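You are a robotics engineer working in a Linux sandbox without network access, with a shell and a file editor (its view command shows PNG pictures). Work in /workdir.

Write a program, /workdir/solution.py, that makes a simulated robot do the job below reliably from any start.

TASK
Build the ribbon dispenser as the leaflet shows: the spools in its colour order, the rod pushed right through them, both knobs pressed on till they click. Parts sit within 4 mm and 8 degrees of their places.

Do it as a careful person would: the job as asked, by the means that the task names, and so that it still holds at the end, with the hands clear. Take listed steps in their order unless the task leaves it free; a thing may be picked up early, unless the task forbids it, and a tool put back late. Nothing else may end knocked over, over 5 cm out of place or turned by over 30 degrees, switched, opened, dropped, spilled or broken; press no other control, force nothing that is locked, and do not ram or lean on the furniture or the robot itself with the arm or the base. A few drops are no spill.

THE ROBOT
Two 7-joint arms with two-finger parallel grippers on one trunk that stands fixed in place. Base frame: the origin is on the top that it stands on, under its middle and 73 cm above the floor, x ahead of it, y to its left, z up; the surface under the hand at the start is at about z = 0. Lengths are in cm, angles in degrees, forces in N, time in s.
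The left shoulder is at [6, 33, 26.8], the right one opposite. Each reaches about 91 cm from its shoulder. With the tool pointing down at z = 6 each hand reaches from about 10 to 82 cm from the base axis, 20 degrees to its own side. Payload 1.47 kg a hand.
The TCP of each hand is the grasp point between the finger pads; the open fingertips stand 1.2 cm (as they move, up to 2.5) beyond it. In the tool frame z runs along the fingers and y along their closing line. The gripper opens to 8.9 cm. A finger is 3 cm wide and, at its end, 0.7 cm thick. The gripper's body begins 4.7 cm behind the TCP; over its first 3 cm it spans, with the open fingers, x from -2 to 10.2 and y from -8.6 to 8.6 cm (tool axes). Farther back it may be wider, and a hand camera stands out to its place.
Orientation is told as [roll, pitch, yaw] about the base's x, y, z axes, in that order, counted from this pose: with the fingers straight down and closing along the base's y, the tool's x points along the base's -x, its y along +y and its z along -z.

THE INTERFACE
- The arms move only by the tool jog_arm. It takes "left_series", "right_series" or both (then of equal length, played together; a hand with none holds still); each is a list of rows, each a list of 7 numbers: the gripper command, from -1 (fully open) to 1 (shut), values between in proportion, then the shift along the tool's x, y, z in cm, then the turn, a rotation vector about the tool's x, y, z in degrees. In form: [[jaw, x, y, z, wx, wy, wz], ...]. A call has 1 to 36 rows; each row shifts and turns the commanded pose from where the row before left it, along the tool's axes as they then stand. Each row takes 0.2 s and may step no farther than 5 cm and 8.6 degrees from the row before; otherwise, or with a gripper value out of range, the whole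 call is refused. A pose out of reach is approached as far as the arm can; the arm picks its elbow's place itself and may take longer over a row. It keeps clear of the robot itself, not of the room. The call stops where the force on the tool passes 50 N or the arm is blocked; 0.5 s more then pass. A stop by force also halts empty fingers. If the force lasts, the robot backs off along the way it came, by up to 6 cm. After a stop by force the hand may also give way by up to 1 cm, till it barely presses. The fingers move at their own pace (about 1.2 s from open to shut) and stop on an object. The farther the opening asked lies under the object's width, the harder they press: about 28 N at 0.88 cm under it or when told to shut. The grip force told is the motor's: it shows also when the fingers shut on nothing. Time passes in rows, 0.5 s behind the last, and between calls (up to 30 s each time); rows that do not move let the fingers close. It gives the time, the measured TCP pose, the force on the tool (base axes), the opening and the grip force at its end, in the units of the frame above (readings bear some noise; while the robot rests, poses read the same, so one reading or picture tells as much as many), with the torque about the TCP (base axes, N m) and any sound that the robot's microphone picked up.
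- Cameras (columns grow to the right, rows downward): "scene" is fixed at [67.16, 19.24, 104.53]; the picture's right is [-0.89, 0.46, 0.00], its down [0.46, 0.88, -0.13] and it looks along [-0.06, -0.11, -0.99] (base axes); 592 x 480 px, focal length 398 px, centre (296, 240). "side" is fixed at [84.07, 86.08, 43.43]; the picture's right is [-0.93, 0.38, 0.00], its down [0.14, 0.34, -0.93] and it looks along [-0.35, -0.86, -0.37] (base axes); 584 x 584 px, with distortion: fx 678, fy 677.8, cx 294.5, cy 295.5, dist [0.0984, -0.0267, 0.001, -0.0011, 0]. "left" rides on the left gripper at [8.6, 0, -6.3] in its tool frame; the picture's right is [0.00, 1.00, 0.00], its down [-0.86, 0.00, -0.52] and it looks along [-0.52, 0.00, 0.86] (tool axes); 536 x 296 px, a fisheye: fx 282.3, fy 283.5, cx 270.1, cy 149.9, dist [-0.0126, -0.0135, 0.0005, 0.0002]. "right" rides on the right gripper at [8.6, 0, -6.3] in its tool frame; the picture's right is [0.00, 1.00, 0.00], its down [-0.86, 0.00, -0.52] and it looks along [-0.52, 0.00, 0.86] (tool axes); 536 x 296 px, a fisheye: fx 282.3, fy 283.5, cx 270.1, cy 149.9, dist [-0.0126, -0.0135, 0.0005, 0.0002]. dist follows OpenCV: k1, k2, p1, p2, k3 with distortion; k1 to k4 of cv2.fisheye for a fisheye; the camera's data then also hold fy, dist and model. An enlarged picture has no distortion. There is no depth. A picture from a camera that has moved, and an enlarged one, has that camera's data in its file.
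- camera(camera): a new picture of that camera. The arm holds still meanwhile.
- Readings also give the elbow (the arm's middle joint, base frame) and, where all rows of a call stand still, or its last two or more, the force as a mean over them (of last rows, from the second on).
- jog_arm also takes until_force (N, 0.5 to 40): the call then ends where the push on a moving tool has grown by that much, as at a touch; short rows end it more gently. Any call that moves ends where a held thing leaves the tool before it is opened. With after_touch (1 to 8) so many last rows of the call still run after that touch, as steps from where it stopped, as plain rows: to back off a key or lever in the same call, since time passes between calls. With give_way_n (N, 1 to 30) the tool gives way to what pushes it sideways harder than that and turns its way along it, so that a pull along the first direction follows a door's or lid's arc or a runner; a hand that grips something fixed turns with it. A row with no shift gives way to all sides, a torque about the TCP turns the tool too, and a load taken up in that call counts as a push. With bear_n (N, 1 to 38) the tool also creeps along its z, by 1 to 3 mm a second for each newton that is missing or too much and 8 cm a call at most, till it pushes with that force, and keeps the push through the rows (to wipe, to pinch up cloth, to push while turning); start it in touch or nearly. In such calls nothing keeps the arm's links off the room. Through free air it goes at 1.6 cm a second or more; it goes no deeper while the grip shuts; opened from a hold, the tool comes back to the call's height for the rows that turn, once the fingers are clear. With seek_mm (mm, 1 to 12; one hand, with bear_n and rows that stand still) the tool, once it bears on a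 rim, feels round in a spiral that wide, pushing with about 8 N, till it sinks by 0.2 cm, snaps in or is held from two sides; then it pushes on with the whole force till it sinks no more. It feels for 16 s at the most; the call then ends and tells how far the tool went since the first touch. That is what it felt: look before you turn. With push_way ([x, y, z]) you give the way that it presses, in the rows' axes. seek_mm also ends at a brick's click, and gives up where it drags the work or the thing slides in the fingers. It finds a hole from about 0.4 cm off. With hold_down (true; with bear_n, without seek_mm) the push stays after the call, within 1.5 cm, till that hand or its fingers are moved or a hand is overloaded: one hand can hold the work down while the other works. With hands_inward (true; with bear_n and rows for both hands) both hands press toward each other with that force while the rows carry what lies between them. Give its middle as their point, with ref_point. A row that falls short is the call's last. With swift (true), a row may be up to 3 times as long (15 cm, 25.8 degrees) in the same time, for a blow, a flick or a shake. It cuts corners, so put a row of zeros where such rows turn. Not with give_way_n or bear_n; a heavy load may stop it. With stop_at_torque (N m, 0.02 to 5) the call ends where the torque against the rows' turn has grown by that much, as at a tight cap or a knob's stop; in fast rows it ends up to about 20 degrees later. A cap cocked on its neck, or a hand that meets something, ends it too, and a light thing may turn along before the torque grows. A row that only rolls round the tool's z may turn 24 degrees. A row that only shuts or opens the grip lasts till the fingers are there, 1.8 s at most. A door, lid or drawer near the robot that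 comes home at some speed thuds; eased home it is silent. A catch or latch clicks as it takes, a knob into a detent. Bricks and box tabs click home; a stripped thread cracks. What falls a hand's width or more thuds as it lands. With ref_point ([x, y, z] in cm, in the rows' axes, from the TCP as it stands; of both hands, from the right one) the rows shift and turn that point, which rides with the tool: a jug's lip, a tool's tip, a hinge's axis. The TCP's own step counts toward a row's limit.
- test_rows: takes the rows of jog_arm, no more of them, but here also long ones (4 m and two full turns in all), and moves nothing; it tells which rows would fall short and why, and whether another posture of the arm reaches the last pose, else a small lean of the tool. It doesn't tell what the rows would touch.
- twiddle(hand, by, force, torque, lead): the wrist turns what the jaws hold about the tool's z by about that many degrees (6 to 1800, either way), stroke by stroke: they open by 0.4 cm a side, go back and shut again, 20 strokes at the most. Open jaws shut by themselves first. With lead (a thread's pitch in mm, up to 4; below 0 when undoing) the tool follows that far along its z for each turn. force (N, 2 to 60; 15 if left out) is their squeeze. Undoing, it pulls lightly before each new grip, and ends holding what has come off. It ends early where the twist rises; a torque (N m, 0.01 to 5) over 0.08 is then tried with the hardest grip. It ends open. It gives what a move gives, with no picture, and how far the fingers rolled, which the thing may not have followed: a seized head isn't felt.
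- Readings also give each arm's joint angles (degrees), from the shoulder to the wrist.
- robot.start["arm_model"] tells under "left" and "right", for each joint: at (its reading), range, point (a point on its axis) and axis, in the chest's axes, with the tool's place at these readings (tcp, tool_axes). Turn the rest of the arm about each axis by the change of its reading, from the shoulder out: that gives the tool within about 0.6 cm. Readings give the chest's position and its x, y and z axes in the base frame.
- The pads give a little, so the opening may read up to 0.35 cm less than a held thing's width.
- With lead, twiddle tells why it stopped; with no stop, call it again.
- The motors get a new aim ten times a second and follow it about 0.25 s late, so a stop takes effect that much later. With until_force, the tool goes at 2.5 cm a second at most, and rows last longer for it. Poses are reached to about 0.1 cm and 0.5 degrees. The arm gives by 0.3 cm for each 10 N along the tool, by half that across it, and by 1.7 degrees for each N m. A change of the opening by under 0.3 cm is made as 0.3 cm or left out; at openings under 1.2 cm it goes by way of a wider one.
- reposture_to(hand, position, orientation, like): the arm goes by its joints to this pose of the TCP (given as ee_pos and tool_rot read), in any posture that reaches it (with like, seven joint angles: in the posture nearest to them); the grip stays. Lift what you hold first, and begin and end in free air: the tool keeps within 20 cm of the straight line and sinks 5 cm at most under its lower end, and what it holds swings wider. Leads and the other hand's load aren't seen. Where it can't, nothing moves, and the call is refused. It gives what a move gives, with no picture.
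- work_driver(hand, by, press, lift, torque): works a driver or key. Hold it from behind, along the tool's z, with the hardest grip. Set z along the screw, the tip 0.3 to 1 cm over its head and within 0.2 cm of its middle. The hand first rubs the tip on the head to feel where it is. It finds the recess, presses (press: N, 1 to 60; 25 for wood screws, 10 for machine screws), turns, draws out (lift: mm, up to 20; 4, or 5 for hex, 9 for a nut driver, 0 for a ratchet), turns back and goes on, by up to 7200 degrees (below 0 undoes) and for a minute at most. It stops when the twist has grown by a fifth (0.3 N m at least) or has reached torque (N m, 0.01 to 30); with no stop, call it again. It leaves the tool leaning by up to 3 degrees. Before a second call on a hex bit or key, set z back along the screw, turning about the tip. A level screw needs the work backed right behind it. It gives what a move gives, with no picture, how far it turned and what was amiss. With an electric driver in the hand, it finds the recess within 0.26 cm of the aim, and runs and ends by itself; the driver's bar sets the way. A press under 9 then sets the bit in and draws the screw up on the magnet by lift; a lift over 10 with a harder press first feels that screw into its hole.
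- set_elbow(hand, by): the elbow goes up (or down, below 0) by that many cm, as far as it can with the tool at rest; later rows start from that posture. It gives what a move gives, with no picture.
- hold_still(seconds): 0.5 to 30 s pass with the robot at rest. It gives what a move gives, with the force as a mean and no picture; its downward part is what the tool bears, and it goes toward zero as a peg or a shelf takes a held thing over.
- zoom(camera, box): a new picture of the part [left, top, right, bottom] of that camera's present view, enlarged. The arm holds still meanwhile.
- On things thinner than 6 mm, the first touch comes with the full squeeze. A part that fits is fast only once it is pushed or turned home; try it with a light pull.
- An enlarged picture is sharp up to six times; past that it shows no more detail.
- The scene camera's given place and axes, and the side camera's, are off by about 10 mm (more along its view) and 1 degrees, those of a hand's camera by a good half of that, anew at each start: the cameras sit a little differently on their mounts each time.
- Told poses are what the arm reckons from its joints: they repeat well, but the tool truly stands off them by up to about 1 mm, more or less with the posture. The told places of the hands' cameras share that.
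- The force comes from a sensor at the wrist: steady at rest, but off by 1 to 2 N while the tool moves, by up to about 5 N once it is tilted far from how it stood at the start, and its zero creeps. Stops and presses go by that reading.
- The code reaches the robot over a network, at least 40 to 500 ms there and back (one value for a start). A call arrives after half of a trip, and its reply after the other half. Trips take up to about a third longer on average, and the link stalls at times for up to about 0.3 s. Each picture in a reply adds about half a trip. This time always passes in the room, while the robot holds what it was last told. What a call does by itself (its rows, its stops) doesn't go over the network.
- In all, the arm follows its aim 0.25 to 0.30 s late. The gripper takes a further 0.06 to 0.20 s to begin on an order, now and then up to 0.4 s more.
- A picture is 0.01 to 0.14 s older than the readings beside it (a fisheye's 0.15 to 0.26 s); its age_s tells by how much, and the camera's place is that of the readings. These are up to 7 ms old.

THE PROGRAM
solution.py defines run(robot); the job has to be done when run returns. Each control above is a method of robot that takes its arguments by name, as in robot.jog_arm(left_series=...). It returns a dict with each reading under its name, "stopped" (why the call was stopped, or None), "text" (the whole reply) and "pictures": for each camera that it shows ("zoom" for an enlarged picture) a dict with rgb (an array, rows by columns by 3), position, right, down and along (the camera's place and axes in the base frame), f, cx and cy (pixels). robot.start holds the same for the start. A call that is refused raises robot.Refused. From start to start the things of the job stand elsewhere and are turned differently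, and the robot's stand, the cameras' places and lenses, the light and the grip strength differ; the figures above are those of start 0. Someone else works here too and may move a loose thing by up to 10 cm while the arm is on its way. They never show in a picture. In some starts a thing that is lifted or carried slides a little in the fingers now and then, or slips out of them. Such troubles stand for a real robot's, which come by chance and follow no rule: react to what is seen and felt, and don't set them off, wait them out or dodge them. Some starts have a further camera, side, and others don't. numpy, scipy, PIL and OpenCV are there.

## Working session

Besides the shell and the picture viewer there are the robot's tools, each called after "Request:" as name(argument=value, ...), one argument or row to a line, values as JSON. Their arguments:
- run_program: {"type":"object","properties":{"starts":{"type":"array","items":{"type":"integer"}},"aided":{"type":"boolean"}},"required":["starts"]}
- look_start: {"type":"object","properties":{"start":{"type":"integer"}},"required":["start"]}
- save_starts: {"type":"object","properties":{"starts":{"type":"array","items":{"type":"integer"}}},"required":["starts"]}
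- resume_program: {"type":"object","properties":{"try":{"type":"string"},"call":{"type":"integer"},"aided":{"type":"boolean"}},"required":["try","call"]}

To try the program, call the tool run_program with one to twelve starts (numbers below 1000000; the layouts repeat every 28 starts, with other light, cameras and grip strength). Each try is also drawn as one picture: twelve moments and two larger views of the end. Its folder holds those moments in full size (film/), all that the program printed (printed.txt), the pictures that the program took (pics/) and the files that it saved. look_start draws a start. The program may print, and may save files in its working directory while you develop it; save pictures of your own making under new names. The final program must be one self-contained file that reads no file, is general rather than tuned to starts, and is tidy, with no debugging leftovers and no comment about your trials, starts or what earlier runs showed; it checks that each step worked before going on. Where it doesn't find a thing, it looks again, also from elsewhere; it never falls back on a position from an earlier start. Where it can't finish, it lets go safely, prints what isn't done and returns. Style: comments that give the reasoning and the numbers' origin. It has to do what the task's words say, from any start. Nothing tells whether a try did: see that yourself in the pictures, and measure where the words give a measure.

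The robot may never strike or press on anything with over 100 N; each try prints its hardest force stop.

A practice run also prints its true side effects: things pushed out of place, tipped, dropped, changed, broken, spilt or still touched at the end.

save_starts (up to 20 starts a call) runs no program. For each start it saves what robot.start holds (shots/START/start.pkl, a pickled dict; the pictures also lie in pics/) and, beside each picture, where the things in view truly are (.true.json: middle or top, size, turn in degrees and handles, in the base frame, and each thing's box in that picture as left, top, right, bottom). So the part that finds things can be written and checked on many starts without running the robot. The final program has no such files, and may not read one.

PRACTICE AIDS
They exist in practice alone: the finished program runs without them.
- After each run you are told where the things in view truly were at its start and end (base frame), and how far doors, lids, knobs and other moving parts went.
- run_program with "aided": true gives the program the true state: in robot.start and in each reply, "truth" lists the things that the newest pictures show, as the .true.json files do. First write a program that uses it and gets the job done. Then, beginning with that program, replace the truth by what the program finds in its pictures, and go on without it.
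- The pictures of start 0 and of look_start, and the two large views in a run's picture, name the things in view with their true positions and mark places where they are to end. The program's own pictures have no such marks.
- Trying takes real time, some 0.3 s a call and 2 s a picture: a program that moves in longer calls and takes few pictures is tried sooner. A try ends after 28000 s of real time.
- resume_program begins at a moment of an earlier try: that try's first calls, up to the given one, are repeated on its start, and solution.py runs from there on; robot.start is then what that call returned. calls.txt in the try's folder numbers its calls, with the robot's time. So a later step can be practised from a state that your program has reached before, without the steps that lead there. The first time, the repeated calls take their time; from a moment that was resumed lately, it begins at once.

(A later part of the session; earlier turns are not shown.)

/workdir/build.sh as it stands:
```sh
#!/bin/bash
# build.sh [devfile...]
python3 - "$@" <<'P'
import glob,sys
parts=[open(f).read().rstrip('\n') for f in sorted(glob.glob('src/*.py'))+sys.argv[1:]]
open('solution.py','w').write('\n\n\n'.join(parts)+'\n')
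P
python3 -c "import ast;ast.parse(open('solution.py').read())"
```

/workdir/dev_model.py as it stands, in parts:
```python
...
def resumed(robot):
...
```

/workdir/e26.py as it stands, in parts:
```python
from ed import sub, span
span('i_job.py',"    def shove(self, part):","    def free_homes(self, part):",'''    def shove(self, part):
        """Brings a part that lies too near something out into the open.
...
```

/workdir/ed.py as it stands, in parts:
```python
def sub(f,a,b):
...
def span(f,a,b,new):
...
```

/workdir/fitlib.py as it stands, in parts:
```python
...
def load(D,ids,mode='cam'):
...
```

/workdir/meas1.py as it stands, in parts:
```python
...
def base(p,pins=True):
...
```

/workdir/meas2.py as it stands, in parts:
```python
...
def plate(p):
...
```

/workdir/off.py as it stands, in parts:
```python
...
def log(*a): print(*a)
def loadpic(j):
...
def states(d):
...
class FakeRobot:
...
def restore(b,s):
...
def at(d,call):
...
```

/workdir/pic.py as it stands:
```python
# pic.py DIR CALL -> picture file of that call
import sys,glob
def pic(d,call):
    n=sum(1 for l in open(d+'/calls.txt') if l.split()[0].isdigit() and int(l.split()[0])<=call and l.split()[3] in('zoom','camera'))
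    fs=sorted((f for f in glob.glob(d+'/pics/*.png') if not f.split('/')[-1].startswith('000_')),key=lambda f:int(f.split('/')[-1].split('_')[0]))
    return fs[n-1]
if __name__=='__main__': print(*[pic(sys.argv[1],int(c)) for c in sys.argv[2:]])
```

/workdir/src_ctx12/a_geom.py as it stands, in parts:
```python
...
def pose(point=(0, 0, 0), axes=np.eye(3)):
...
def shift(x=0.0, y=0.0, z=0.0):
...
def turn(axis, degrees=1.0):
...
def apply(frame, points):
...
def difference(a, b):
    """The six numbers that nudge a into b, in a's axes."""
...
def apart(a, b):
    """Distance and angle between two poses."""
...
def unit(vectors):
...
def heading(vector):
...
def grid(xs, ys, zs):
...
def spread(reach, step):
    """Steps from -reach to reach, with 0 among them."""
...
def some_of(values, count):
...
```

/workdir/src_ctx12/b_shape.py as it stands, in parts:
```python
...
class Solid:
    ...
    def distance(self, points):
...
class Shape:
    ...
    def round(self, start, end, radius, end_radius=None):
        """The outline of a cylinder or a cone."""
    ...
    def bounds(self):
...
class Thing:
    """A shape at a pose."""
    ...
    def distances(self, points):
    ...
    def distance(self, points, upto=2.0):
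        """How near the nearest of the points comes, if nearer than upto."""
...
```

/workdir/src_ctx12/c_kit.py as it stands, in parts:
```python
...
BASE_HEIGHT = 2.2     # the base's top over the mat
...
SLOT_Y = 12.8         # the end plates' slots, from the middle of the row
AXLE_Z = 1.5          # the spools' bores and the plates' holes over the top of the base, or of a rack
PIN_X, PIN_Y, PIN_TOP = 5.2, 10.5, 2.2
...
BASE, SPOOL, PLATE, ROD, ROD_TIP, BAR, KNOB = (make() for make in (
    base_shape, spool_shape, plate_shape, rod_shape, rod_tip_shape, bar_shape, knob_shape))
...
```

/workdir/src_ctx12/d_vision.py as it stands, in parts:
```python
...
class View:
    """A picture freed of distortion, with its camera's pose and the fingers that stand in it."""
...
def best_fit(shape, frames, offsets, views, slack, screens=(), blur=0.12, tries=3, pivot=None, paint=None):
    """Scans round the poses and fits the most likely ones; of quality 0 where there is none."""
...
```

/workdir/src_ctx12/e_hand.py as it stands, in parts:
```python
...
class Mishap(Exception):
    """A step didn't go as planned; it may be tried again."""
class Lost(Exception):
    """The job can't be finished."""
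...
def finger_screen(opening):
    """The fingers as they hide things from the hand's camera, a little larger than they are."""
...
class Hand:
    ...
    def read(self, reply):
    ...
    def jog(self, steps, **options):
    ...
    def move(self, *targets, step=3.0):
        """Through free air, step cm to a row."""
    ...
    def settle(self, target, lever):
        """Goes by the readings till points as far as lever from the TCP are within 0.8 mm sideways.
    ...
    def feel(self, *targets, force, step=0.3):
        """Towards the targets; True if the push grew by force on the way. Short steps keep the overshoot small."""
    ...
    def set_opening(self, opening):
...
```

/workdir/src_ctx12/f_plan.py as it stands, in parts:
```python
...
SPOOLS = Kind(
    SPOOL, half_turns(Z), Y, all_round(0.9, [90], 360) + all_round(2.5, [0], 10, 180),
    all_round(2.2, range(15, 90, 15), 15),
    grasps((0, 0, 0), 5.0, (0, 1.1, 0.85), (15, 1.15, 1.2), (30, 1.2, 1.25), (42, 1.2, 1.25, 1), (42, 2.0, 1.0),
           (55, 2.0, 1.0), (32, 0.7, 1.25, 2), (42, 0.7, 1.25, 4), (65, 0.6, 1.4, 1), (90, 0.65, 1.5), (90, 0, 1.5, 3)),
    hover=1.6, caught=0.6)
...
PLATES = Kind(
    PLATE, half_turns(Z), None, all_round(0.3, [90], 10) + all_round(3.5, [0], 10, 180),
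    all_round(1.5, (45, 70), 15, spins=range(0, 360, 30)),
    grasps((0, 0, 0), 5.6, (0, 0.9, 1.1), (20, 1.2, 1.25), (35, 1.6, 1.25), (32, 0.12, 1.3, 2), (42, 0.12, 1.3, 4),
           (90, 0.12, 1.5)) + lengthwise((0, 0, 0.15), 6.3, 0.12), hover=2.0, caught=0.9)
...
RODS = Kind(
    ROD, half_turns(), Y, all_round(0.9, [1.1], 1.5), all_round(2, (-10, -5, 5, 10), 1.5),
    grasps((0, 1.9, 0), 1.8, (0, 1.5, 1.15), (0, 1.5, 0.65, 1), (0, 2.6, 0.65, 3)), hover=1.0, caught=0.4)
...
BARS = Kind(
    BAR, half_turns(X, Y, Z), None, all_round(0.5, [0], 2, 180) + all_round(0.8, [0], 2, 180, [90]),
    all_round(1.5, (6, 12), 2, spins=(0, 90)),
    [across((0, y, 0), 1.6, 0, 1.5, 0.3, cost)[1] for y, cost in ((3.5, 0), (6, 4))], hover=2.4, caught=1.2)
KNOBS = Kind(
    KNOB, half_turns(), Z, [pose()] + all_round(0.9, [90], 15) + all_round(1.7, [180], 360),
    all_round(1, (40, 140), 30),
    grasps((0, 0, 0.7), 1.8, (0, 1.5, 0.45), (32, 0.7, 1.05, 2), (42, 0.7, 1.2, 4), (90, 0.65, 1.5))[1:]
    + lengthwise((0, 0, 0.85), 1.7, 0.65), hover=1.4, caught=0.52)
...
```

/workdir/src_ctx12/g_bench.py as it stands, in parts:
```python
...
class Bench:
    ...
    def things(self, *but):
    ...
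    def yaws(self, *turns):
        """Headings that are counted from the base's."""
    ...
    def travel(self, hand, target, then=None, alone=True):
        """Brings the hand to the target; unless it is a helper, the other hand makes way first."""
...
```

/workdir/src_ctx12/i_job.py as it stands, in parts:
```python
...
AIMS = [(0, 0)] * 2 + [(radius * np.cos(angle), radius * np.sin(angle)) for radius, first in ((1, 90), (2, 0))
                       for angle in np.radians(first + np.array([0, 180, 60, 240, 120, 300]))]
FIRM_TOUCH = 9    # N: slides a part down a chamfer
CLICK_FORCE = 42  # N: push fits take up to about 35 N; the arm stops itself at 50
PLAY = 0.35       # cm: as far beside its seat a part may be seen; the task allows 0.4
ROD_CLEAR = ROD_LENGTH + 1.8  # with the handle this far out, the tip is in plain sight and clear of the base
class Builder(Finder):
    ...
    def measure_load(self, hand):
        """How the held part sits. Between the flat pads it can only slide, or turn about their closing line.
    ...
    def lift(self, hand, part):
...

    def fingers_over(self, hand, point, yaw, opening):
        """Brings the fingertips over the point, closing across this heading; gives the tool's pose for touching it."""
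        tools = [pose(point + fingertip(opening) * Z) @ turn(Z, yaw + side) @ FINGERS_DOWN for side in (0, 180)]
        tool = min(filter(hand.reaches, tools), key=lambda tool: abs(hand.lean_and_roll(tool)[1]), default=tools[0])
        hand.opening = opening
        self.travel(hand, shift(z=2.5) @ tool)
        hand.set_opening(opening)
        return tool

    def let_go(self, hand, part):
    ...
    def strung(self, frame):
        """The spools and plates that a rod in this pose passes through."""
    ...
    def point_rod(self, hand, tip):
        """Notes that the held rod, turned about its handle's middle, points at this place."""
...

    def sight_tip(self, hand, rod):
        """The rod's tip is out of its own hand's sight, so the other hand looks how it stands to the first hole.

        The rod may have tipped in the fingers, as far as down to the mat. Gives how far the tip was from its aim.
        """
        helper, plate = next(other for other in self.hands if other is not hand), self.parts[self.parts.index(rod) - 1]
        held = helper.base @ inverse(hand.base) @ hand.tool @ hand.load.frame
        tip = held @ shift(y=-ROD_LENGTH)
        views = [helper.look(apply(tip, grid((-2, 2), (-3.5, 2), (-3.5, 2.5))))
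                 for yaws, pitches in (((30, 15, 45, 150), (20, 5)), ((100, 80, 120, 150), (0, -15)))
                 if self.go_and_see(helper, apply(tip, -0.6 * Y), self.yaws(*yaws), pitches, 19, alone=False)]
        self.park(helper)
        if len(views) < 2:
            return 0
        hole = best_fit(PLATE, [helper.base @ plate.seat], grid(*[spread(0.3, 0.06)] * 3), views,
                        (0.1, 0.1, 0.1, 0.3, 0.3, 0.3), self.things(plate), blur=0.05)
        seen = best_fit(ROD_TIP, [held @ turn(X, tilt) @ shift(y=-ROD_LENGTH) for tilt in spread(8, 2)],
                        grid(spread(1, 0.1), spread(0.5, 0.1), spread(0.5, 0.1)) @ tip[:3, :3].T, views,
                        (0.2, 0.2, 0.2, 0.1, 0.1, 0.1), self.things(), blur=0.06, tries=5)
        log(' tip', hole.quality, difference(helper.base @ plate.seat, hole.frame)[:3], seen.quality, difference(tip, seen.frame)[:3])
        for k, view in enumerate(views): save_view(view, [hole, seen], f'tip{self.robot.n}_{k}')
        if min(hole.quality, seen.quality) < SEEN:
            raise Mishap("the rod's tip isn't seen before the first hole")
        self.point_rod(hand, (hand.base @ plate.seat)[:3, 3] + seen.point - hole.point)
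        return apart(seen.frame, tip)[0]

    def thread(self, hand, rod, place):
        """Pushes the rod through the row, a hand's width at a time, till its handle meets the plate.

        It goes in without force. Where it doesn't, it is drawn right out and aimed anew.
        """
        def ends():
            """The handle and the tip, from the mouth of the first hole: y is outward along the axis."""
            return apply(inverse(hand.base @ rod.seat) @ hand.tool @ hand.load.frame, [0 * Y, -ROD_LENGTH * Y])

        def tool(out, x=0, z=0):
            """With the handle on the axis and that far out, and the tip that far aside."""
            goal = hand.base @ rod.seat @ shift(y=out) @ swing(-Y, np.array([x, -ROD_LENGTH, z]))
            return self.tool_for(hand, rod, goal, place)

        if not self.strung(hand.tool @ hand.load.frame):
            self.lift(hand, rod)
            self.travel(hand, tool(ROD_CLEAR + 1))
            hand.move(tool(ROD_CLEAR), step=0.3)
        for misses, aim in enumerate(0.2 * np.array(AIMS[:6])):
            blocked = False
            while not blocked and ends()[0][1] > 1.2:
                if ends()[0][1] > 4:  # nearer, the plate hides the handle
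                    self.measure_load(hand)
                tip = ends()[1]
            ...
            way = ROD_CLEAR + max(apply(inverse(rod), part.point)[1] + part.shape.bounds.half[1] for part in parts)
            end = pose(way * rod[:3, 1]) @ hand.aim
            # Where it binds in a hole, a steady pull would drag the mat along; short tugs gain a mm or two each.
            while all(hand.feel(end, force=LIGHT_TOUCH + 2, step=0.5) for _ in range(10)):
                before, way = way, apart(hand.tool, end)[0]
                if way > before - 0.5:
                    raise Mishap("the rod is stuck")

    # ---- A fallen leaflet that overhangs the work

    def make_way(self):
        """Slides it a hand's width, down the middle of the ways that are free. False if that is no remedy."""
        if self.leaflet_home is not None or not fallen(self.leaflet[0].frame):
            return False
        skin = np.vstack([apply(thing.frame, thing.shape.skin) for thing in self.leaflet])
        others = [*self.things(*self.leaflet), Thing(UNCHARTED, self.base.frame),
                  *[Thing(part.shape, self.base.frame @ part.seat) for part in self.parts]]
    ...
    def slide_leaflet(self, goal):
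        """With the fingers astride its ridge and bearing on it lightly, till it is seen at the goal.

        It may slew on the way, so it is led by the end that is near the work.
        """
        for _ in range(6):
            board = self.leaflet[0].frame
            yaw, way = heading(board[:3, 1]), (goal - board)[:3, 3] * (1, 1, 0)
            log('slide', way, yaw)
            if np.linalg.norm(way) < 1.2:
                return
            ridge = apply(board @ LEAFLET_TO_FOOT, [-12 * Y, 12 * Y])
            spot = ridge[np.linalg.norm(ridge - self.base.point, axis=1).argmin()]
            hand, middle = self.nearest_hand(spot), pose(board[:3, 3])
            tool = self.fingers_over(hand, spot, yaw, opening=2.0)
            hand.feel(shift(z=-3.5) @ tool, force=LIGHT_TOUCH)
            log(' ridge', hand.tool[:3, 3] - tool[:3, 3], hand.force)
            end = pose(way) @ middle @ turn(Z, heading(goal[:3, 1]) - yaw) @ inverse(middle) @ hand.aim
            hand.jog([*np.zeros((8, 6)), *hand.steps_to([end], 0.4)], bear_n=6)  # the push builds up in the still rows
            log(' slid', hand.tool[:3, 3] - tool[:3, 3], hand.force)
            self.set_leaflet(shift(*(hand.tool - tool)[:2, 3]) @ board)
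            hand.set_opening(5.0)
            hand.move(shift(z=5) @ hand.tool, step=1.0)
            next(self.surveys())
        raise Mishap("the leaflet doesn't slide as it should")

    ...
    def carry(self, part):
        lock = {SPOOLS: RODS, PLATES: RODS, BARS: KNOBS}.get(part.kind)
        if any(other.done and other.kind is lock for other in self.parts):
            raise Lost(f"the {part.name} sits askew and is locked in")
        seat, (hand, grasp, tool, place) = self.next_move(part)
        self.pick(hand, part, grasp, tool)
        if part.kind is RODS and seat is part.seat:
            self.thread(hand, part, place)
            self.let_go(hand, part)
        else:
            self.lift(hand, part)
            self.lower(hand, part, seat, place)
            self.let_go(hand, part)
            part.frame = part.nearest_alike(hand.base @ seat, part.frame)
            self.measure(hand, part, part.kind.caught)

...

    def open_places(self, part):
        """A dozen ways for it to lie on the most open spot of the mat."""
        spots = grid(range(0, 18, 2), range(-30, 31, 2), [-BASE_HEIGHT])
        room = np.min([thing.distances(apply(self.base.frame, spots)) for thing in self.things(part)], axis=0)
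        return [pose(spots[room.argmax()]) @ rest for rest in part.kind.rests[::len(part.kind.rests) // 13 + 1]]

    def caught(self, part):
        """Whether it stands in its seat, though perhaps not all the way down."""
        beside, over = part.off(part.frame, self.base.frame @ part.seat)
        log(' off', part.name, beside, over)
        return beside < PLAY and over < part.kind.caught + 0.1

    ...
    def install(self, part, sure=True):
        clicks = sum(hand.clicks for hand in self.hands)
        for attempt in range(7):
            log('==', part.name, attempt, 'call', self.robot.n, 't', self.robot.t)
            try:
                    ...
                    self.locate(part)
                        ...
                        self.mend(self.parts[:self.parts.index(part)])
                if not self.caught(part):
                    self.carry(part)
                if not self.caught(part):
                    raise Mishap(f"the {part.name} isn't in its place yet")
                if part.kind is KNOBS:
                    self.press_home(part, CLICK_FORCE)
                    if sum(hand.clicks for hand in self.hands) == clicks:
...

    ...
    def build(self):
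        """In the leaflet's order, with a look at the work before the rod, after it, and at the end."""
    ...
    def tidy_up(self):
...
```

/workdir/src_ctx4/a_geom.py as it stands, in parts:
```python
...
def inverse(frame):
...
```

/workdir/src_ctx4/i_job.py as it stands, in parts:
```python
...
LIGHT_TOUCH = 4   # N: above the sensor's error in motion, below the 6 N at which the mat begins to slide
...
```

```bash
cd /workdir && cat > e30.py <<'E'
from ed import sub, span
f='i_job.py'
sub(f,"""CLICK_FORCE = 42 ""","""TIGHT_PUSH = 16   # N: a rod that binds in a hole drags with 5 to 9 N
CLICK_FORCE = 42 """)
sub(f,'''    def fingers_over(self, hand, point, yaw, opening):''','''    def fingers_over(self, hand, point, yaw, opening, alone=True):''')
sub(f,'''        self.travel(hand, shift(z=2.5) @ tool)
        hand.set_opening(opening)''','''        self.travel(hand, shift(z=2.5) @ tool, alone=alone)
        hand.set_opening(opening)''')
sub(f,'''    def sight_tip(self, hand, rod):
''','''    def sight_tip(self, hand, helper, rod):
''')
sub(f,'''        helper, plate = next(other for other in self.hands if other is not hand), self.parts[self.parts.index(rod) - 1]
''','''        plate = self.parts[self.parts.index(rod) - 1]
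''')
sub(f,'''        hole = best_fit(PLATE, [helper.base @ plate.seat], grid(*[spread(0.3, 0.06)] * 3), views,
                        (0.1, 0.1, 0.1, 0.3, 0.3, 0.3), self.things(plate), blur=0.05)
''','''        leanings = [helper.base @ plate.seat @ shift(z=-AXLE_Z) @ turn(X, tilt) @ shift(z=AXLE_Z) for tilt in spread(9, 3)]
        hole = best_fit(PLATE, leanings, grid(*[spread(0.3, 0.06)] * 3), views, (0.1, 0.1, 0.1, 1, 0.3, 0.3),
                        self.things(plate), blur=0.05)  # a plate has play in its slot
''')
sub(f,"difference(helper.base @ plate.seat, hole.frame)[:3], seen.quality","difference(helper.base @ plate.seat, hole.frame)[:4], seen.quality")
span(f,'''    def thread(self, hand, rod, place):''','''        def ends():''','''    def hold_base(self, hand):
        """Bears on the base's far corner, so that the loose mat stays put under a firm push, till it moves again."""
        tool = self.fingers_over(hand, apply(hand.base, (PIN_X, -SLOT_Y, 0)), *self.yaws(0), opening=0, alone=False)
        if not hand.feel(shift(z=-0.7) @ tool, force=LIGHT_TOUCH, step=0.2):
            raise Mishap(f"the {hand.side} hand doesn't feel the base")
        hand.jog(np.zeros((12, 6)), bear_n=TIGHT_PUSH, hold_down=True)
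        log(' holds', hand.tool[:3, 3] - tool[:3, 3], hand.force)

    def thread(self, hand, rod, place):
        """Pushes the rod through the row, a hand's width at a time, till its handle meets the plate.

        Mostly it goes in without force. If it resists both ways, it binds in a hole and takes a firm push, with the
        base held. If it resists only one way, its tip has met something: then it is drawn right out and aimed anew.
        """
''')
span(f,'''        if not self.strung(hand.tool @ hand.load.frame):
            self.lift(hand, rod)''','''    # ---- A fallen leaflet''','''        helper = next(other for other in self.hands if other is not hand)
        if not self.strung(hand.tool @ hand.load.frame):
            self.lift(hand, rod)
            self.travel(hand, tool(ROD_CLEAR + 1))
            hand.move(tool(ROD_CLEAR), step=0.3)
        for misses, aim in enumerate(0.2 * np.array(AIMS[:6])):
            binds = False
            while True:
                if ends()[0][1] > 4:  # nearer, the plate hides the handle
                    self.measure_load(hand)
                tip = ends()[1]
                if tip[1] > 0:
                    for _ in range(3):  # a large correction is checked once it is made
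                        hand.settle(tool(ROD_CLEAR), 10)
                        if self.sight_tip(hand, helper, rod) < 0.8:
                            break
                elif tip[2] < -0.2:  # the holes bear it up
                    self.point_rod(hand, apply(hand.base @ rod.seat, (*tip[:2], -0.2)))
                out = ends()[0][1]
                last = out < 1.2  # the tip is out of the far plate
                force = max(LIGHT_TOUCH + misses / 2, binds * TIGHT_PUSH - np.linalg.norm(hand.force))
                blocked = hand.feel(tool(out, *aim), tool(-0.25 if last else max(out - 8, 0.8), *aim),
                                    force=force, step=0.06 if last else 0.2)
                log(' push', blocked, ends().round(2).tolist(), hand.force)
                out = ends()[0][1]
                if out < 0.2:
                    return
                if blocked or last:
                    if binds or not hand.feel(tool(out + 1, *aim), force=LIGHT_TOUCH - 1, step=0.2):
                        break
                    binds = True
                    self.hold_base(helper)
            self.unthread(hand, TIGHT_PUSH if binds else LIGHT_TOUCH + 2)
        raise Mishap("the rod doesn't go through")

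    def unthread(self, hand, force=LIGHT_TOUCH + 2):
        """Draws the held rod back along itself, out of all that it passes through."""
        rod = hand.tool @ hand.load.frame
        if parts := self.strung(rod):
            way = ROD_CLEAR + max(apply(inverse(rod), part.point)[1] + part.shape.bounds.half[1] for part in parts)
            end = pose(way * rod[:3, 1]) @ hand.aim
            # Where it binds in a hole, a steady pull would drag a loose mat along; short tugs gain a mm or two each.
            while all(hand.feel(end, force=force, step=0.5) for _ in range(10)):
                before, way = way, apart(hand.tool, end)[0]
                if way > before - 0.5:
                    raise Mishap("the rod is stuck")

''')
span(f,'''    def open_places(self, part):''','''    def caught(self, part):''','''    def open_places(self, part):
        """Up to a dozen ways for it to lie on the mat, each where all of it has the most room; the roomiest first."""
        spots, places = grid(range(0, 18, 2), range(-30, 31, 2), [-BASE_HEIGHT]), []
        for rest in part.kind.rests[::len(part.kind.rests) // 13 + 1]:
            points = apply(self.base.frame, np.vstack(spots[:, None] + apply(rest, some_of(part.shape.skin, 40))))
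            room = np.min([thing.distances(points) for thing in self.things(part)], axis=0).reshape(len(spots), -1).min(1)
            if room.max() > 1:
                places.append((room.max(), pose(spots[room.argmax()]) @ rest))
        return [place for _, place in sorted(places, key=lambda entry: -entry[0])]

''')
sub(f,'''            end = pose(way) @ middle @ turn(Z, heading(goal[:3, 1]) - yaw) @ inverse(middle) @ hand.aim
''','''            way += unit(way)  # the fingers take up about that much before it follows
            end = pose(way) @ middle @ turn(Z, heading(goal[:3, 1]) - yaw) @ inverse(middle) @ hand.aim
''')
E
python3 e30.py; grep -n -A6 "def some_of" src/*.py; grep -n -B3 -A25 "def solid" src/b_shape.py | head -70; for d in runs/*; do [ -d $d/pics ] && [ -f $d/views.pkl ] && ls $d/tip*.jpg >/dev/null 2>&1 && echo -n "$d "; done; df -h /workdir | tail -1
```

```text
src/a_geom.py:85:def some_of(values, count):
src/a_geom.py-86-    return values[np.linspace(0, len(values) - 1, min(len(values), count)).astype(int)]
74-        """The outline of a cylinder or a cone."""
75-        self.rounds.append((start, end, radius, radius if end_radius is None else end_radius))
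76-
77:    def solid(self, low, high, axis=None):
78-        self.solids.append(Solid(low, high, axis))
79-        return self
80-
81-    def block(self, low, high):
82-        """A solid with the outline of its top."""
83-        self.rectangle(low[0], high[0], low[1], high[1], high[2])
84-        return self.solid(low, high)
85-
86-    def include(self, other, offset):
87-        self.sharp += [(points + offset, tangents) for points, tangents in other.sharp]
88-        self.rounds += [(start + offset, end + offset, *radii) for start, end, *radii in other.rounds]
89-        for solid in other.solids:
90-            self.solid(solid.centre - solid.half + offset, solid.centre + solid.half + offset, solid.axis)
91-
92-    def edges(self, eye):
93-        found = list(self.sharp)
94-        for start, end, radius, end_radius in self.rounds:
95-            axis, length = unit(end - start), np.linalg.norm(end - start)
96-            along = (eye - start) @ axis
97-            out = eye - start - along * axis
98-            ratio = (radius + (end_radius - radius) * along / length) / np.linalg.norm(out)
99-            for side in (-1, 1) if abs(ratio) < 1 else ():
100-                normal = ratio * unit(out) + side * np.sqrt(1 - ratio ** 2) * np.cross(axis, unit(out))
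101-                found.append(self._line(start + radius * normal, end + end_radius * normal))
102-        return [np.vstack(column) for column in zip(*found)]
runs/049_start5607 runs/053_start8427 runs/055_start8427 /dev/vda        252G  3.7G   78G   5% /
```

```bash
cd /workdir && cat > t50.py <<'E'
exec(open('off.py').read())
import time
np.set_printoptions(suppress=True,precision=2,linewidth=200)
save_view=lambda *a:None
for d in sys.argv[1:]:
    S=states(d); old=[l for l in open(d+'/log.txt') if l.startswith(' tip')]
    ns=sorted({int(f.split('tip')[-1].split('_')[0]) for f in glob.glob(d+'/tip*.jpg')})
    for n,o in list(zip(ns,old)):
        c=sorted(m for m in S if m<=n)[-2:]
        try: V=[at(d,m) for m in c]
        except Exception as e: print(d,e); break
        b,helper,_=V[1]; it=iter(v[2] for v in V)
        hand=[h for h in b.hands if h is not helper][0]
        helper.look=lambda p:next(it); b.go_and_see=lambda *a,**k:True; b.park=lambda h:None
        log=lambda *a:print(d[-14:],round(a[1],2),a[2].round(2),round(a[3],2),a[4].round(2),'| was',o[5:].strip())
        try: b.sight_tip(hand,helper,b.parts[12])
        except Mishap as e: print(e)
b,h,_=at('runs/053_start8427',503)
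for part in (b.parts[0],b.parts[10],b.parts[12],b.parts[13],b.parts[14]):
    t=time.time(); P=b.open_places(part)
    print(part.name,len(P),round(time.time()-t,2),[(p[:2,3].round().tolist(),round(float(min(x.distance(apply(b.base.frame@p,part.shape.skin),9) for x in b.things(part))),1)) for p in P])
E
python3 t50.py runs/049_start5607 runs/053_start8427 runs/055_start8427; head -3 runs/055_start8427/calls.txt; ls runs/055_start8427/pics | head -5
```

```text
/049_start5607 0.01 [-0.31 -0.26  0.22  9.01] 0.24 [ 0.3  -0.16 -0.47] | was 0.74 [-0.07 -0.04 -0.02] 0.6 [ 0.01  0.15 -3.36]
the rod's tip isn't seen before the first hole
/049_start5607 0.2 [-0.34  0.12 -0.2   6.1 ] 0.27 [ 1.05  0.81 -4.3 ] | was 0.71 [-0.07 -0.03 -0.01] 0.57 [-0.09 -0.08 -0.05]
the rod's tip isn't seen before the first hole
/053_start8427 0.61 [-0.06  0.02  0.03 -0.05] 0.61 [ 0.12  0.07 -0.25] | was 0.61 [-0.06  0.02  0.02] 0.61 [ 0.12  0.07 -0.25]
/053_start8427 0.58 [-0.14  0.11  0.02 -0.08] 0.58 [-0.1   0.06 -0.25] | was 0.58 [-0.14  0.11  0.02] 0.58 [-0.1   0.06 -0.25]
/053_start8427 0.6 [-0.19  0.05  0.02  0.4 ] 0.57 [-0.19 -0.08 -0.23] | was 0.6 [-0.19  0.05  0.04] 0.57 [-0.19 -0.08 -0.23]
/053_start8427 0.6 [-0.18  0.13  0.02 -0.06] 0.59 [-0.17  0.06 -0.21] | was 0.6 [-0.18  0.13  0.01] 0.59 [-0.17  0.06 -0.21]
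/055_start8427 0.65 [-0.3  -0.12 -0.24 -0.05] 0.51 [-0.01  0.1  -0.37] | was 0.63 [-0.07  0.01  0.  ] 0.57 [-0.02  0.06 -0.37]
/055_start8427 0.41 [ 0.01  0.24  0.04 -2.38] 0.46 [-0.18  0.22  0.01] | was 0.62 [-0.18  0.11 -0.01] 0.63 [ 0.04  0.02 -0.14]
/055_start8427 0.37 [-0.07  0.2   0.08 -2.44] 0.48 [-0.15  0.02 -0.21] | was 0.52 [-0.19  0.22 -0.05] 0.58 [-0.17  0.   -0.32]
the rod's tip isn't seen before the first hole
/055_start8427 0.35 [-0.08 -0.31  0.06  3.46] 0.32 [-0.43 -0.55  0.68] | was 0.63 [-0.1  0.1  0. ] 0.6 [-0.1   0.08 -0.18]
the rod's tip isn't seen before the first hole
/055_start8427 0.33 [-0.16  0.44  0.19 -5.92] 0.46 [-0.13  0.12 -0.11] | was 0.54 [-0.17  0.21 -0.06] 0.59 [-0.09  0.07 -0.14]
the rod's tip isn't seen before the first hole
runs/055_start8427 list index out of range
red spool 10 0.47 [([0.0, 24.0], 4.9), ([0.0, 26.0], 4.9), ([0.0, 24.0], 4.7), ([0.0, 28.0], 4.7), ([0.0, 26.0], 4.4), ([0.0, 26.0], 4.4), ([0.0, 24.0], 4.0), ([0.0, 26.0], 3.8), ([0.0, 24.0], 3.6), ([0.0, 26.0], 3.9)]
first end plate 11 0.51 [([0.0, 26.0], 5.5), ([0.0, 24.0], 4.5), ([0.0, 26.0], 4.2), ([0.0, 28.0], 2.7), ([0.0, 24.0], 3.2), ([0.0, 24.0], 3.2), ([0.0, 24.0], 3.3), ([0.0, 26.0], 3.4), ([0.0, 26.0], 3.3), ([0.0, 24.0], 2.9), ([0.0, 24.0], 3.1)]
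rod 11 0.62 [([0.0, 30.0], 5.0), ([0.0, 28.0], 4.8), ([0.0, 30.0], 4.7), ([0.0, 28.0], 3.8), ([10.0, -30.0], 2.2), ([0.0, -18.0], 1.9), ([14.0, -14.0], 1.7), ([10.0, -30.0], 1.6), ([14.0, 12.0], 1.3), ([0.0, -18.0], 1.3), ([0.0, -18.0], 1.0)]
guide bar 13 0.61 [([0.0, 30.0], 4.1), ([0.0, 30.0], 3.4), ([0.0, 30.0], 3.2), ([0.0, 30.0], 2.8), ([2.0, 30.0], 2.8), ([2.0, 30.0], 2.8), ([16.0, 10.0], 1.8), ([0.0, 20.0], 1.4), ([0.0, 30.0], 1.5), ([0.0, 28.0], 1.3), ([16.0, 12.0], 1.1), ([0.0, -18.0], 1.1), ([0.0, 18.0], 1.1)]
first knob 9 0.42 [([0.0, 24.0], 7.0), ([0.0, 24.0], 6.8), ([0.0, 24.0], 6.6), ([0.0, 22.0], 6.6), ([0.0, 24.0], 6.4), ([0.0, 24.0], 6.4), ([0.0, 24.0], 6.4), ([0.0, 22.0], 5.9), ([0.0, 24.0], 5.8)]
1 0.2 s camera
2 0.8 s camera
3 3.9 s jog_arm
577_left.json
577_left.png
578_right.json
578_right.png
584_zoom.json
```

```bash
cd /workdir && cat >> off.py <<'E'
def at_k(d,call):
    "like at(), by the order of the hand pictures: also right for resumed runs"
    S=states(d); side,s=S[call]; b=Builder(FakeRobot(int(d.split('start')[-1]))); restore(b,s); h=b.hands[side=='right']
    js=sorted((j for j in glob.glob(d+'/pics/*.json') if 'true' not in j and '/000_' not in j),key=lambda j:int(j.split('/')[-1].split('_')[0]))
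    js=[j for j in js if json.load(open(j))['position'][2]<80][2:]
    p=loadpic(js[sorted(S).index(call)])
    return b,h,View(p,h.tool@h.mount,h.tool,[Thing(finger_screen(round(h.width,1)),h.tool)],h.grey)
E
sed -i 's/V=\[at(d,m)/V=[at_k(d,m)/; /^b,h,_=at/,$d' t50.py; python3 t50.py runs/049_start5607 runs/055_start8427
```

```text
/049_start5607 0.17 [ 0.32 -0.29 -0.31 -0.05] 0.17 [0.32 0.4  3.52] | was 0.74 [-0.07 -0.04 -0.02] 0.6 [ 0.01  0.15 -3.36]
the rod's tip isn't seen before the first hole
/049_start5607 0.1 [-0.32  0.14 -0.08 -0.02] 0.28 [ 0.1   0.1  -2.34] | was 0.71 [-0.07 -0.03 -0.01] 0.57 [-0.09 -0.08 -0.05]
the rod's tip isn't seen before the first hole
/055_start8427 0.63 [-0.07  0.01  0.   -0.02] 0.57 [-0.02  0.06 -0.37] | was 0.63 [-0.07  0.01  0.  ] 0.57 [-0.02  0.06 -0.37]
/055_start8427 0.62 [-0.18  0.11 -0.01 -0.12] 0.63 [ 0.04  0.02 -0.14] | was 0.62 [-0.18  0.11 -0.01] 0.63 [ 0.04  0.02 -0.14]
/055_start8427 0.58 [-0.19  0.21  0.07 -2.34] 0.58 [-0.17  0.   -0.32] | was 0.52 [-0.19  0.22 -0.05] 0.58 [-0.17  0.   -0.32]
/055_start8427 0.63 [-0.1   0.1  -0.    0.08] 0.6 [-0.1   0.08 -0.18] | was 0.63 [-0.1  0.1  0. ] 0.6 [-0.1   0.08 -0.18]
/055_start8427 0.59 [-0.18  0.21  0.06 -2.39] 0.59 [-0.09  0.07 -0.14] | was 0.54 [-0.17  0.21 -0.06] 0.59 [-0.09  0.07 -0.14]
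/055_start8427 0.63 [-0.17  0.1  -0.02 -0.04] 0.63 [-0.19  0.03 -0.25] | was 0.65 [-0.17  0.09 -0.04] 0.63 [-0.19  0.03 -0.25]
/055_start8427 0.62 [-0.19  0.11  0.   -0.13] 0.58 [-0.09  0.03 -0.23] | was 0.62 [-0.19  0.11 -0.01] 0.58 [-0.09  0.03 -0.23]
/055_start8427 0.56 [-0.25  0.35  0.12 -5.67] 0.54 [-0.09  0.16 -0.21] | was 0.29 [-0.24  0.33  0.06] 0.54 [-0.09  0.16 -0.21]
```

```bash
cd /workdir && cat > dev_p2.py <<'E'
def run(robot):
    b = resumed(robot); rod = b.parts[12]; hand, helper = b.hands; b.away = {helper}
    b.thread(hand, rod, hand.tool); b.let_go(hand, rod)
    log('let go', b.caught(rod))
    rod.frame, rod.done = b.base.frame @ rod.seat, True
    b.build()
    b.tidy_up()
    log('END', b.robot.n, b.robot.t, [h.clicks for h in b.hands])
E
./build.sh devlog.py dev_model.py dev_p2.py; python3 chk.py
```

```text
unused save_view n
dead __getattr__
undefined set()
```

Request:
resume_program(
  try="053_start8427",
  call=517,
)

```text
start 8427: the program crashed; ended at 1175 s after 85 calls; force stops 0; side effects: none; picture: runs/056_start8427/film.png
truly, at the start (base frame, cm): dispenser end plate middle [44.0, -42.0, 4.7], turned 90.0 degrees; dispenser end plate middle [44.0, -36.0, 4.7], turned 90.0 degrees; red ribbon spool middle [57.2, -34.8, 4.0], turned 90.0 degrees; orange ribbon spool middle [57.3, 15.0, 4.0], turned 90.0 degrees; yellow ribbon spool middle [57.2, -43.2, 4.0], turned 90.0 degrees; green ribbon spool middle [57.3, 6.6, 4.0], turned 90.0 degrees; teal ribbon spool middle [57.2, -30.6, 4.0], turned 90.0 degrees; blue ribbon spool middle [57.3, 23.4, 4.0], turned 90.0 degrees; purple ribbon spool middle [57.2, -47.4, 4.0], turned 90.0 degrees; pink ribbon spool middle [57.3, 19.2, 4.0], turned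 90.0 degrees; white ribbon spool middle [57.2, -39.0, 4.0], turned 90.0 degrees; black ribbon spool middle [57.3, 10.8, 4.0], turned 90.0 degrees; dispenser rod middle [53.9, -12.1, 3.1], turned 90.0 degrees; ribbon guide bar middle [60.0, -12.0, 1.6], turned 90.0 degrees; push-on knob middle [48.0, 10.0, 2.0], turned 90.0 degrees; push-on knob middle [48.0, 17.0, 2.0], turned 90.0 degrees
truly, at the end (base frame, cm): dispenser end plate middle [41.1, -24.9, 4.9], turned 90.0 degrees; dispenser end plate middle [41.0, 0.6, 4.9], turned 90.0 degrees; red ribbon spool middle [41.1, -22.7, 4.8], turned 90.0 degrees; orange ribbon spool middle [41.0, -20.3, 4.8], turned 90.0 degrees; yellow ribbon spool middle [41.2, -17.9, 4.8], turned 90.0 degrees; green ribbon spool middle [41.0, -15.6, 4.8], turned 90.0 degrees; teal ribbon spool middle [41.1, -13.2, 4.8], turned 90.0 degrees; blue ribbon spool middle [41.2, -10.9, 4.8], turned 90.0 degrees; purple ribbon spool middle [41.1, -8.5, 4.8], turned 90.0 degrees; pink ribbon spool middle [40.9, -6.2, 4.8], turned 90.0 degrees; white ribbon spool middle [41.0, -3.8, 4.8], turned 90.0 degrees; black ribbon spool middle [41.0, -1.5, 4.8], turned 90.0 degrees; dispenser rod middle [41.1, -11.8, 4.8], turned 90.0 degrees; ribbon guide bar middle [60.0, -12.0, 1.6], turned 90.0 degrees; push-on knob middle [48.0, 10.0, 2.0], turned 90.0 degrees; push-on knob middle [48.0, 17.0, 2.0], turned 90.0 degrees
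Traceback (most recent call last):
  File "solution.py", line 2384, in run
    b.build()
    ~~~~~~~^^
  File "solution.py", line 2280, in build
    self.mend(stage)
    ~~~~~~~~~^^^^^^^
  File "solution.py", line 2271, in mend
    self.install(part, sure=False)
    ~~~~~~~~~~~~^^^^^^^^^^^^^^^^^^
  File "solution.py", line 2197, in install
    self.carry(part)
    ~~~~~~~~~~^^^^^^
  File "solution.py", line 2058, in carry
    raise Lost(f"the {part.name} sits askew and is locked in")
<run_path>.Lost: the second end plate sits askew and is locked in
```

```bash
cd /workdir && d=runs/056_start8427; grep -v repostured $d/log.txt | cut -c1-200
```

```text
 load 0.74 [-0.03 -0.03  0.    0.    0.   -0.14] 1.82
 tip 0.57 [-0.08  0.01  0.04  0.13] 0.57 [ 0.01  0.06 -0.36]
 push True [[-0.05, 26.85, 0.01], [-0.03, -1.05, 0.03]] [ 1.3 -0.1 -0.2]
 holds [-0.01  0.04 -0.04] [-9.1 -1.9 17. ]
 load 0.78 [-0.02  0.   -0.    0.    0.   -0.1 ] 1.82
 push False [[0.02, 19.44, 0.06], [0.04, -8.46, 0.04]] [0.5 5.6 0. ]
 load 0.78 [-0.    0.01 -0.   -0.    0.   -0.03] 1.82
 push False [[-0.04, 11.67, 0.11], [0.05, -16.23, -0.02]] [ 0.7  5.6 -0.1]
 load 0.76 [-0.    0.01  0.    0.    0.   -0.04] 1.82
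 push False [[-0.06, 3.76, 0.1], [-0.05, -24.14, -0.12]] [ 1.   5.4 -0.7]
 push False [[0.01, 0.81, 0.1], [0.02, -27.09, -0.07]] [1.4 5.6 0. ]
 push False [[0.05, -0.24, 0.09], [0.01, -28.14, -0.08]] [0.7 6.  0.7]
 off rod 0.44 0.01
let go False
 base 0.74 527 [-0.02 -0.04  0.25] 0.74 [-0.02 -0.04  0.25]
 inspect red spool 0.86 296 ((0.20634821288242025), (-0.10971438708761383))
 inspect orange spool 0.86 427 ((0.0982279049541513), (0.01605081445979728))
 inspect yellow spool 0.81 522 ((0.12172340370958444), (0.03393476849183408))
 inspect green spool 0.82 578 ((0.10630182986916081), (0.020505146069141666))
 inspect teal spool 0.87 597 ((0.020895133435829168), (0.013171231933799099))
 inspect blue spool 0.85 494 ((0.12634108919517661), (0.01443352384521468))
 inspect purple spool 0.82 450 ((0.07806602024046848), (0.000233352355364147))
 inspect pink spool 0.85 413 ((0.16152557568159878), (-0.005448746853809361))
 inspect white spool 0.71 330 ((0.033618184112571274), (-0.006838495943962464))
 inspect black spool 0.84 272 ((0.0713750768379136), (0.032142667264159375))
 inspect first end plate 0.79 120 ((0.24153620154455172), (-0.23449976296223607))
 inspect second end plate 0.78 120 ((0.3584582549267348), (-0.2805899174782138))
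== second end plate 0 call 58 t 1130.5
survey 0.71 [-0.2  -0.15 -0.01 -0.   -0.    0.16]
leaflet 0.92 [20.15  0.04 13.35]
examine second end plate 0.83 [-0.24 12.56  1.37  1.96  0.07  0.06]
   colours [([4.03, 0.19, 0.41]), ([3.89, 0.18, 0.35]), ([4.32, 0.21, 0.4 ])]
 off second end plate 0.4 -0.11
```

View /workdir/runs/056_start8427/film.png

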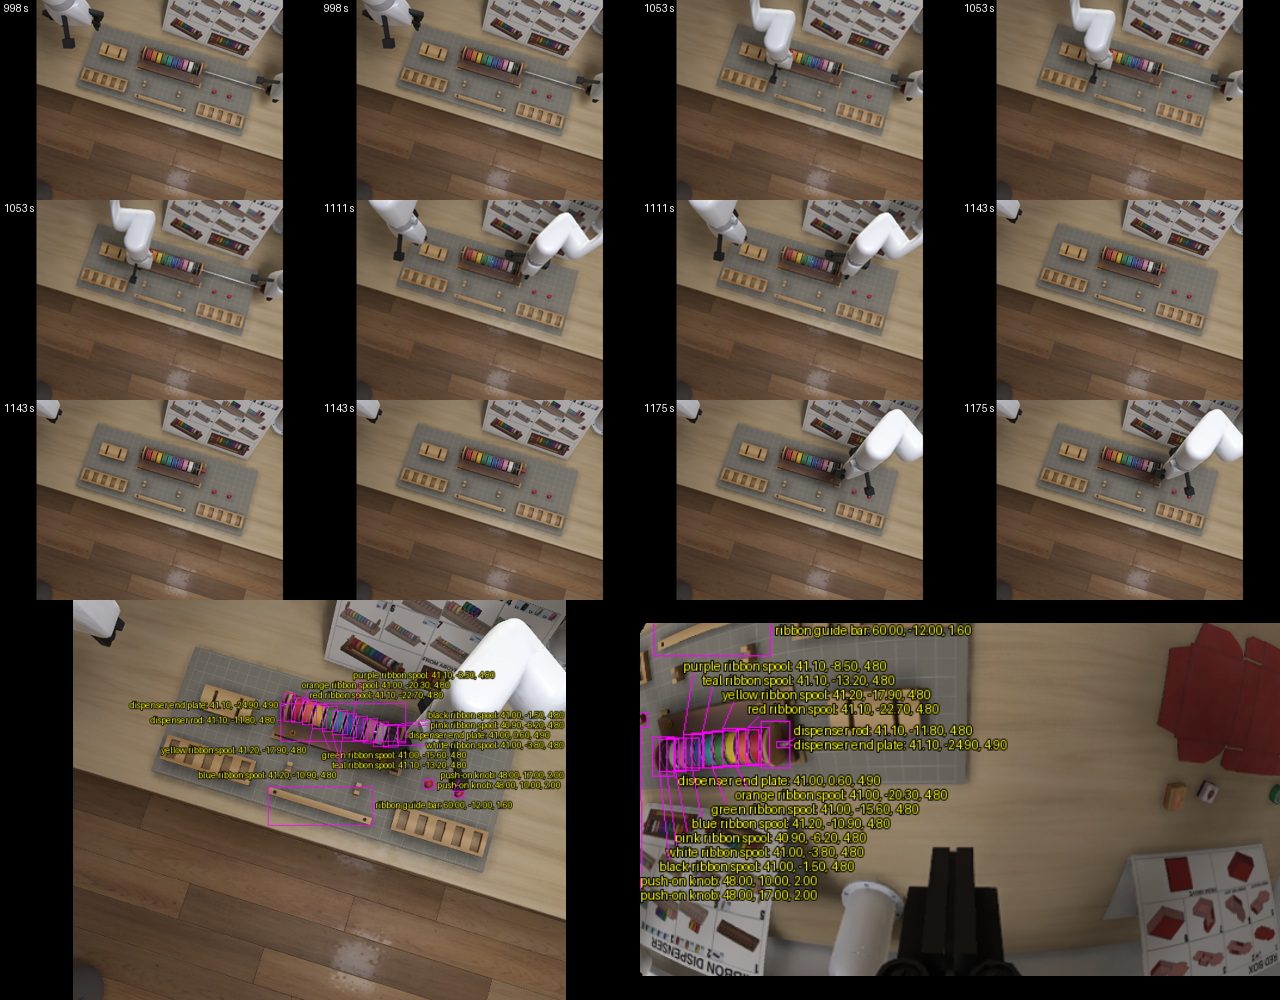

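```bash
cd /workdir && cat > e31.py <<'E'
from ed import sub, span
f='i_job.py'
sub(f,'''                if out < 0.2:
                    return
''','''                if out < 0.2:
                    if binds:  # it has tilted the plate inward, and takes it back as well
                        hand.move(tool(-0.05, *aim), step=0.1)
                    return
''')
sub(f,'''        lock = {SPOOLS: RODS, PLATES: RODS, BARS: KNOBS}.get(part.kind)
        if any(other.done and other.kind is lock for other in self.parts):
            raise Lost(f"the {part.name} sits askew and is locked in")
''','')
sub(f,'''        clicks = sum(hand.clicks for hand in self.hands)
        for attempt in range(7):''','''        clicks = sum(hand.clicks for hand in self.hands)
        lock = {SPOOLS: RODS, PLATES: RODS, BARS: KNOBS}.get(part.kind)
        for attempt in range(7):''')
sub(f,'''                if not self.caught(part):
                    self.carry(part)
''','''                if not self.caught(part):
                    if any(other.done and other.kind is lock for other in self.parts):
                        print(f"The {part.name} looks askew, but is locked in.")
                        return
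                    self.carry(part)
''')
E
python3 e31.py && ./build.sh devlog.py dev_model.py dev_p2.py; python3 chk.py; sed -n '/def locate/,/^$/p' src/h_find.py; sed -n '/def locate/,$p' src/h_find.py | head -60
```

```text
unused save_view n
dead __getattr__
undefined set()
    def locate(self, part):
        """Finds a part that may have been moved or have fallen. A middling fit counts if no better one turns up."""
        last, part.frame, fits = part.frame, None, []
        for fit in filter(None, self.sightings(part, last)):
            fits.append(fit)
            if fit.quality > PLAINLY_SEEN:
                break
        if not fits:
            raise Lost(f"the {part.name} is nowhere to be seen")
        frame = max(fits, key=lambda fit: fit.quality).frame
        # Seen a mm too low, as one of the arms may, a flat part would seem to leave the fingertips no room.
        part.frame = shift(z=-min(0, *[top.distance(apply(frame, part.shape.skin)) for top in self.ground])) @ frame
    def locate(self, part):
        """Finds a part that may have been moved or have fallen. A middling fit counts if no better one turns up."""
        last, part.frame, fits = part.frame, None, []
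        for fit in filter(None, self.sightings(part, last)):
            fits.append(fit)
            if fit.quality > PLAINLY_SEEN:
                break
        if not fits:
            raise Lost(f"the {part.name} is nowhere to be seen")
        frame = max(fits, key=lambda fit: fit.quality).frame
        # Seen a mm too low, as one of the arms may, a flat part would seem to leave the fingertips no room.
        part.frame = shift(z=-min(0, *[top.distance(apply(frame, part.shape.skin)) for top in self.ground])) @ frame
```

Request:
resume_program(
  try="053_start8427",
  call=517,
)

```text
start 8427: the program ran to its end; ended at 1434 s after 219 calls; force stops 0; side effects: none; picture: runs/057_start8427/film.png
truly, at the start (base frame, cm): dispenser end plate middle [44.0, -42.0, 4.7], turned 90.0 degrees; dispenser end plate middle [44.0, -36.0, 4.7], turned 90.0 degrees; red ribbon spool middle [57.2, -34.8, 4.0], turned 90.0 degrees; orange ribbon spool middle [57.3, 15.0, 4.0], turned 90.0 degrees; yellow ribbon spool middle [57.2, -43.2, 4.0], turned 90.0 degrees; green ribbon spool middle [57.3, 6.6, 4.0], turned 90.0 degrees; teal ribbon spool middle [57.2, -30.6, 4.0], turned 90.0 degrees; blue ribbon spool middle [57.3, 23.4, 4.0], turned 90.0 degrees; purple ribbon spool middle [57.2, -47.4, 4.0], turned 90.0 degrees; pink ribbon spool middle [57.3, 19.2, 4.0], turned 90.0 degrees; white ribbon spool middle [57.2, -39.0, 4.0], turned 90.0 degrees; black ribbon spool middle [57.3, 10.8, 4.0], turned 90.0 degrees; dispenser rod middle [53.9, -12.1, 3.1], turned 90.0 degrees; ribbon guide bar middle [60.0, -12.0, 1.6], turned 90.0 degrees; push-on knob middle [48.0, 10.0, 2.0], turned 90.0 degrees; push-on knob middle [48.0, 17.0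, 2.0], turned 90.0 degrees
truly, at the end (base frame, cm): dispenser end plate middle [41.0, -24.8, 4.9], turned 90.0 degrees; dispenser end plate middle [41.0, 0.7, 4.9], turned 90.0 degrees; red ribbon spool middle [41.0, -22.6, 4.8], turned 90.0 degrees; orange ribbon spool middle [41.0, -20.3, 4.8], turned 90.0 degrees; yellow ribbon spool middle [41.1, -17.9, 4.8], turned 90.0 degrees; green ribbon spool middle [40.9, -15.5, 4.8], turned 90.0 degrees; teal ribbon spool middle [41.0, -13.2, 4.8], turned 90.0 degrees; blue ribbon spool middle [41.2, -10.8, 4.8], turned 90.0 degrees; purple ribbon spool middle [41.1, -8.5, 4.8], turned 90.0 degrees; pink ribbon spool middle [40.9, -6.2, 4.8], turned 90.0 degrees; white ribbon spool middle [41.0, -3.7, 4.8], turned 90.0 degrees; black ribbon spool middle [40.9, -1.4, 4.8], turned 90.0 degrees; dispenser rod middle [41.0, -11.7, 4.7], turned 89.0 degrees; ribbon guide bar middle [46.2, -12.0, 4.1], turned 90.0 degrees; push-on knob middle [46.2, -22.5, 5.5], turned 60.0 degrees; push-on knob middle [46.2, -1.5, 5.5], turned 79.0 degrees
```

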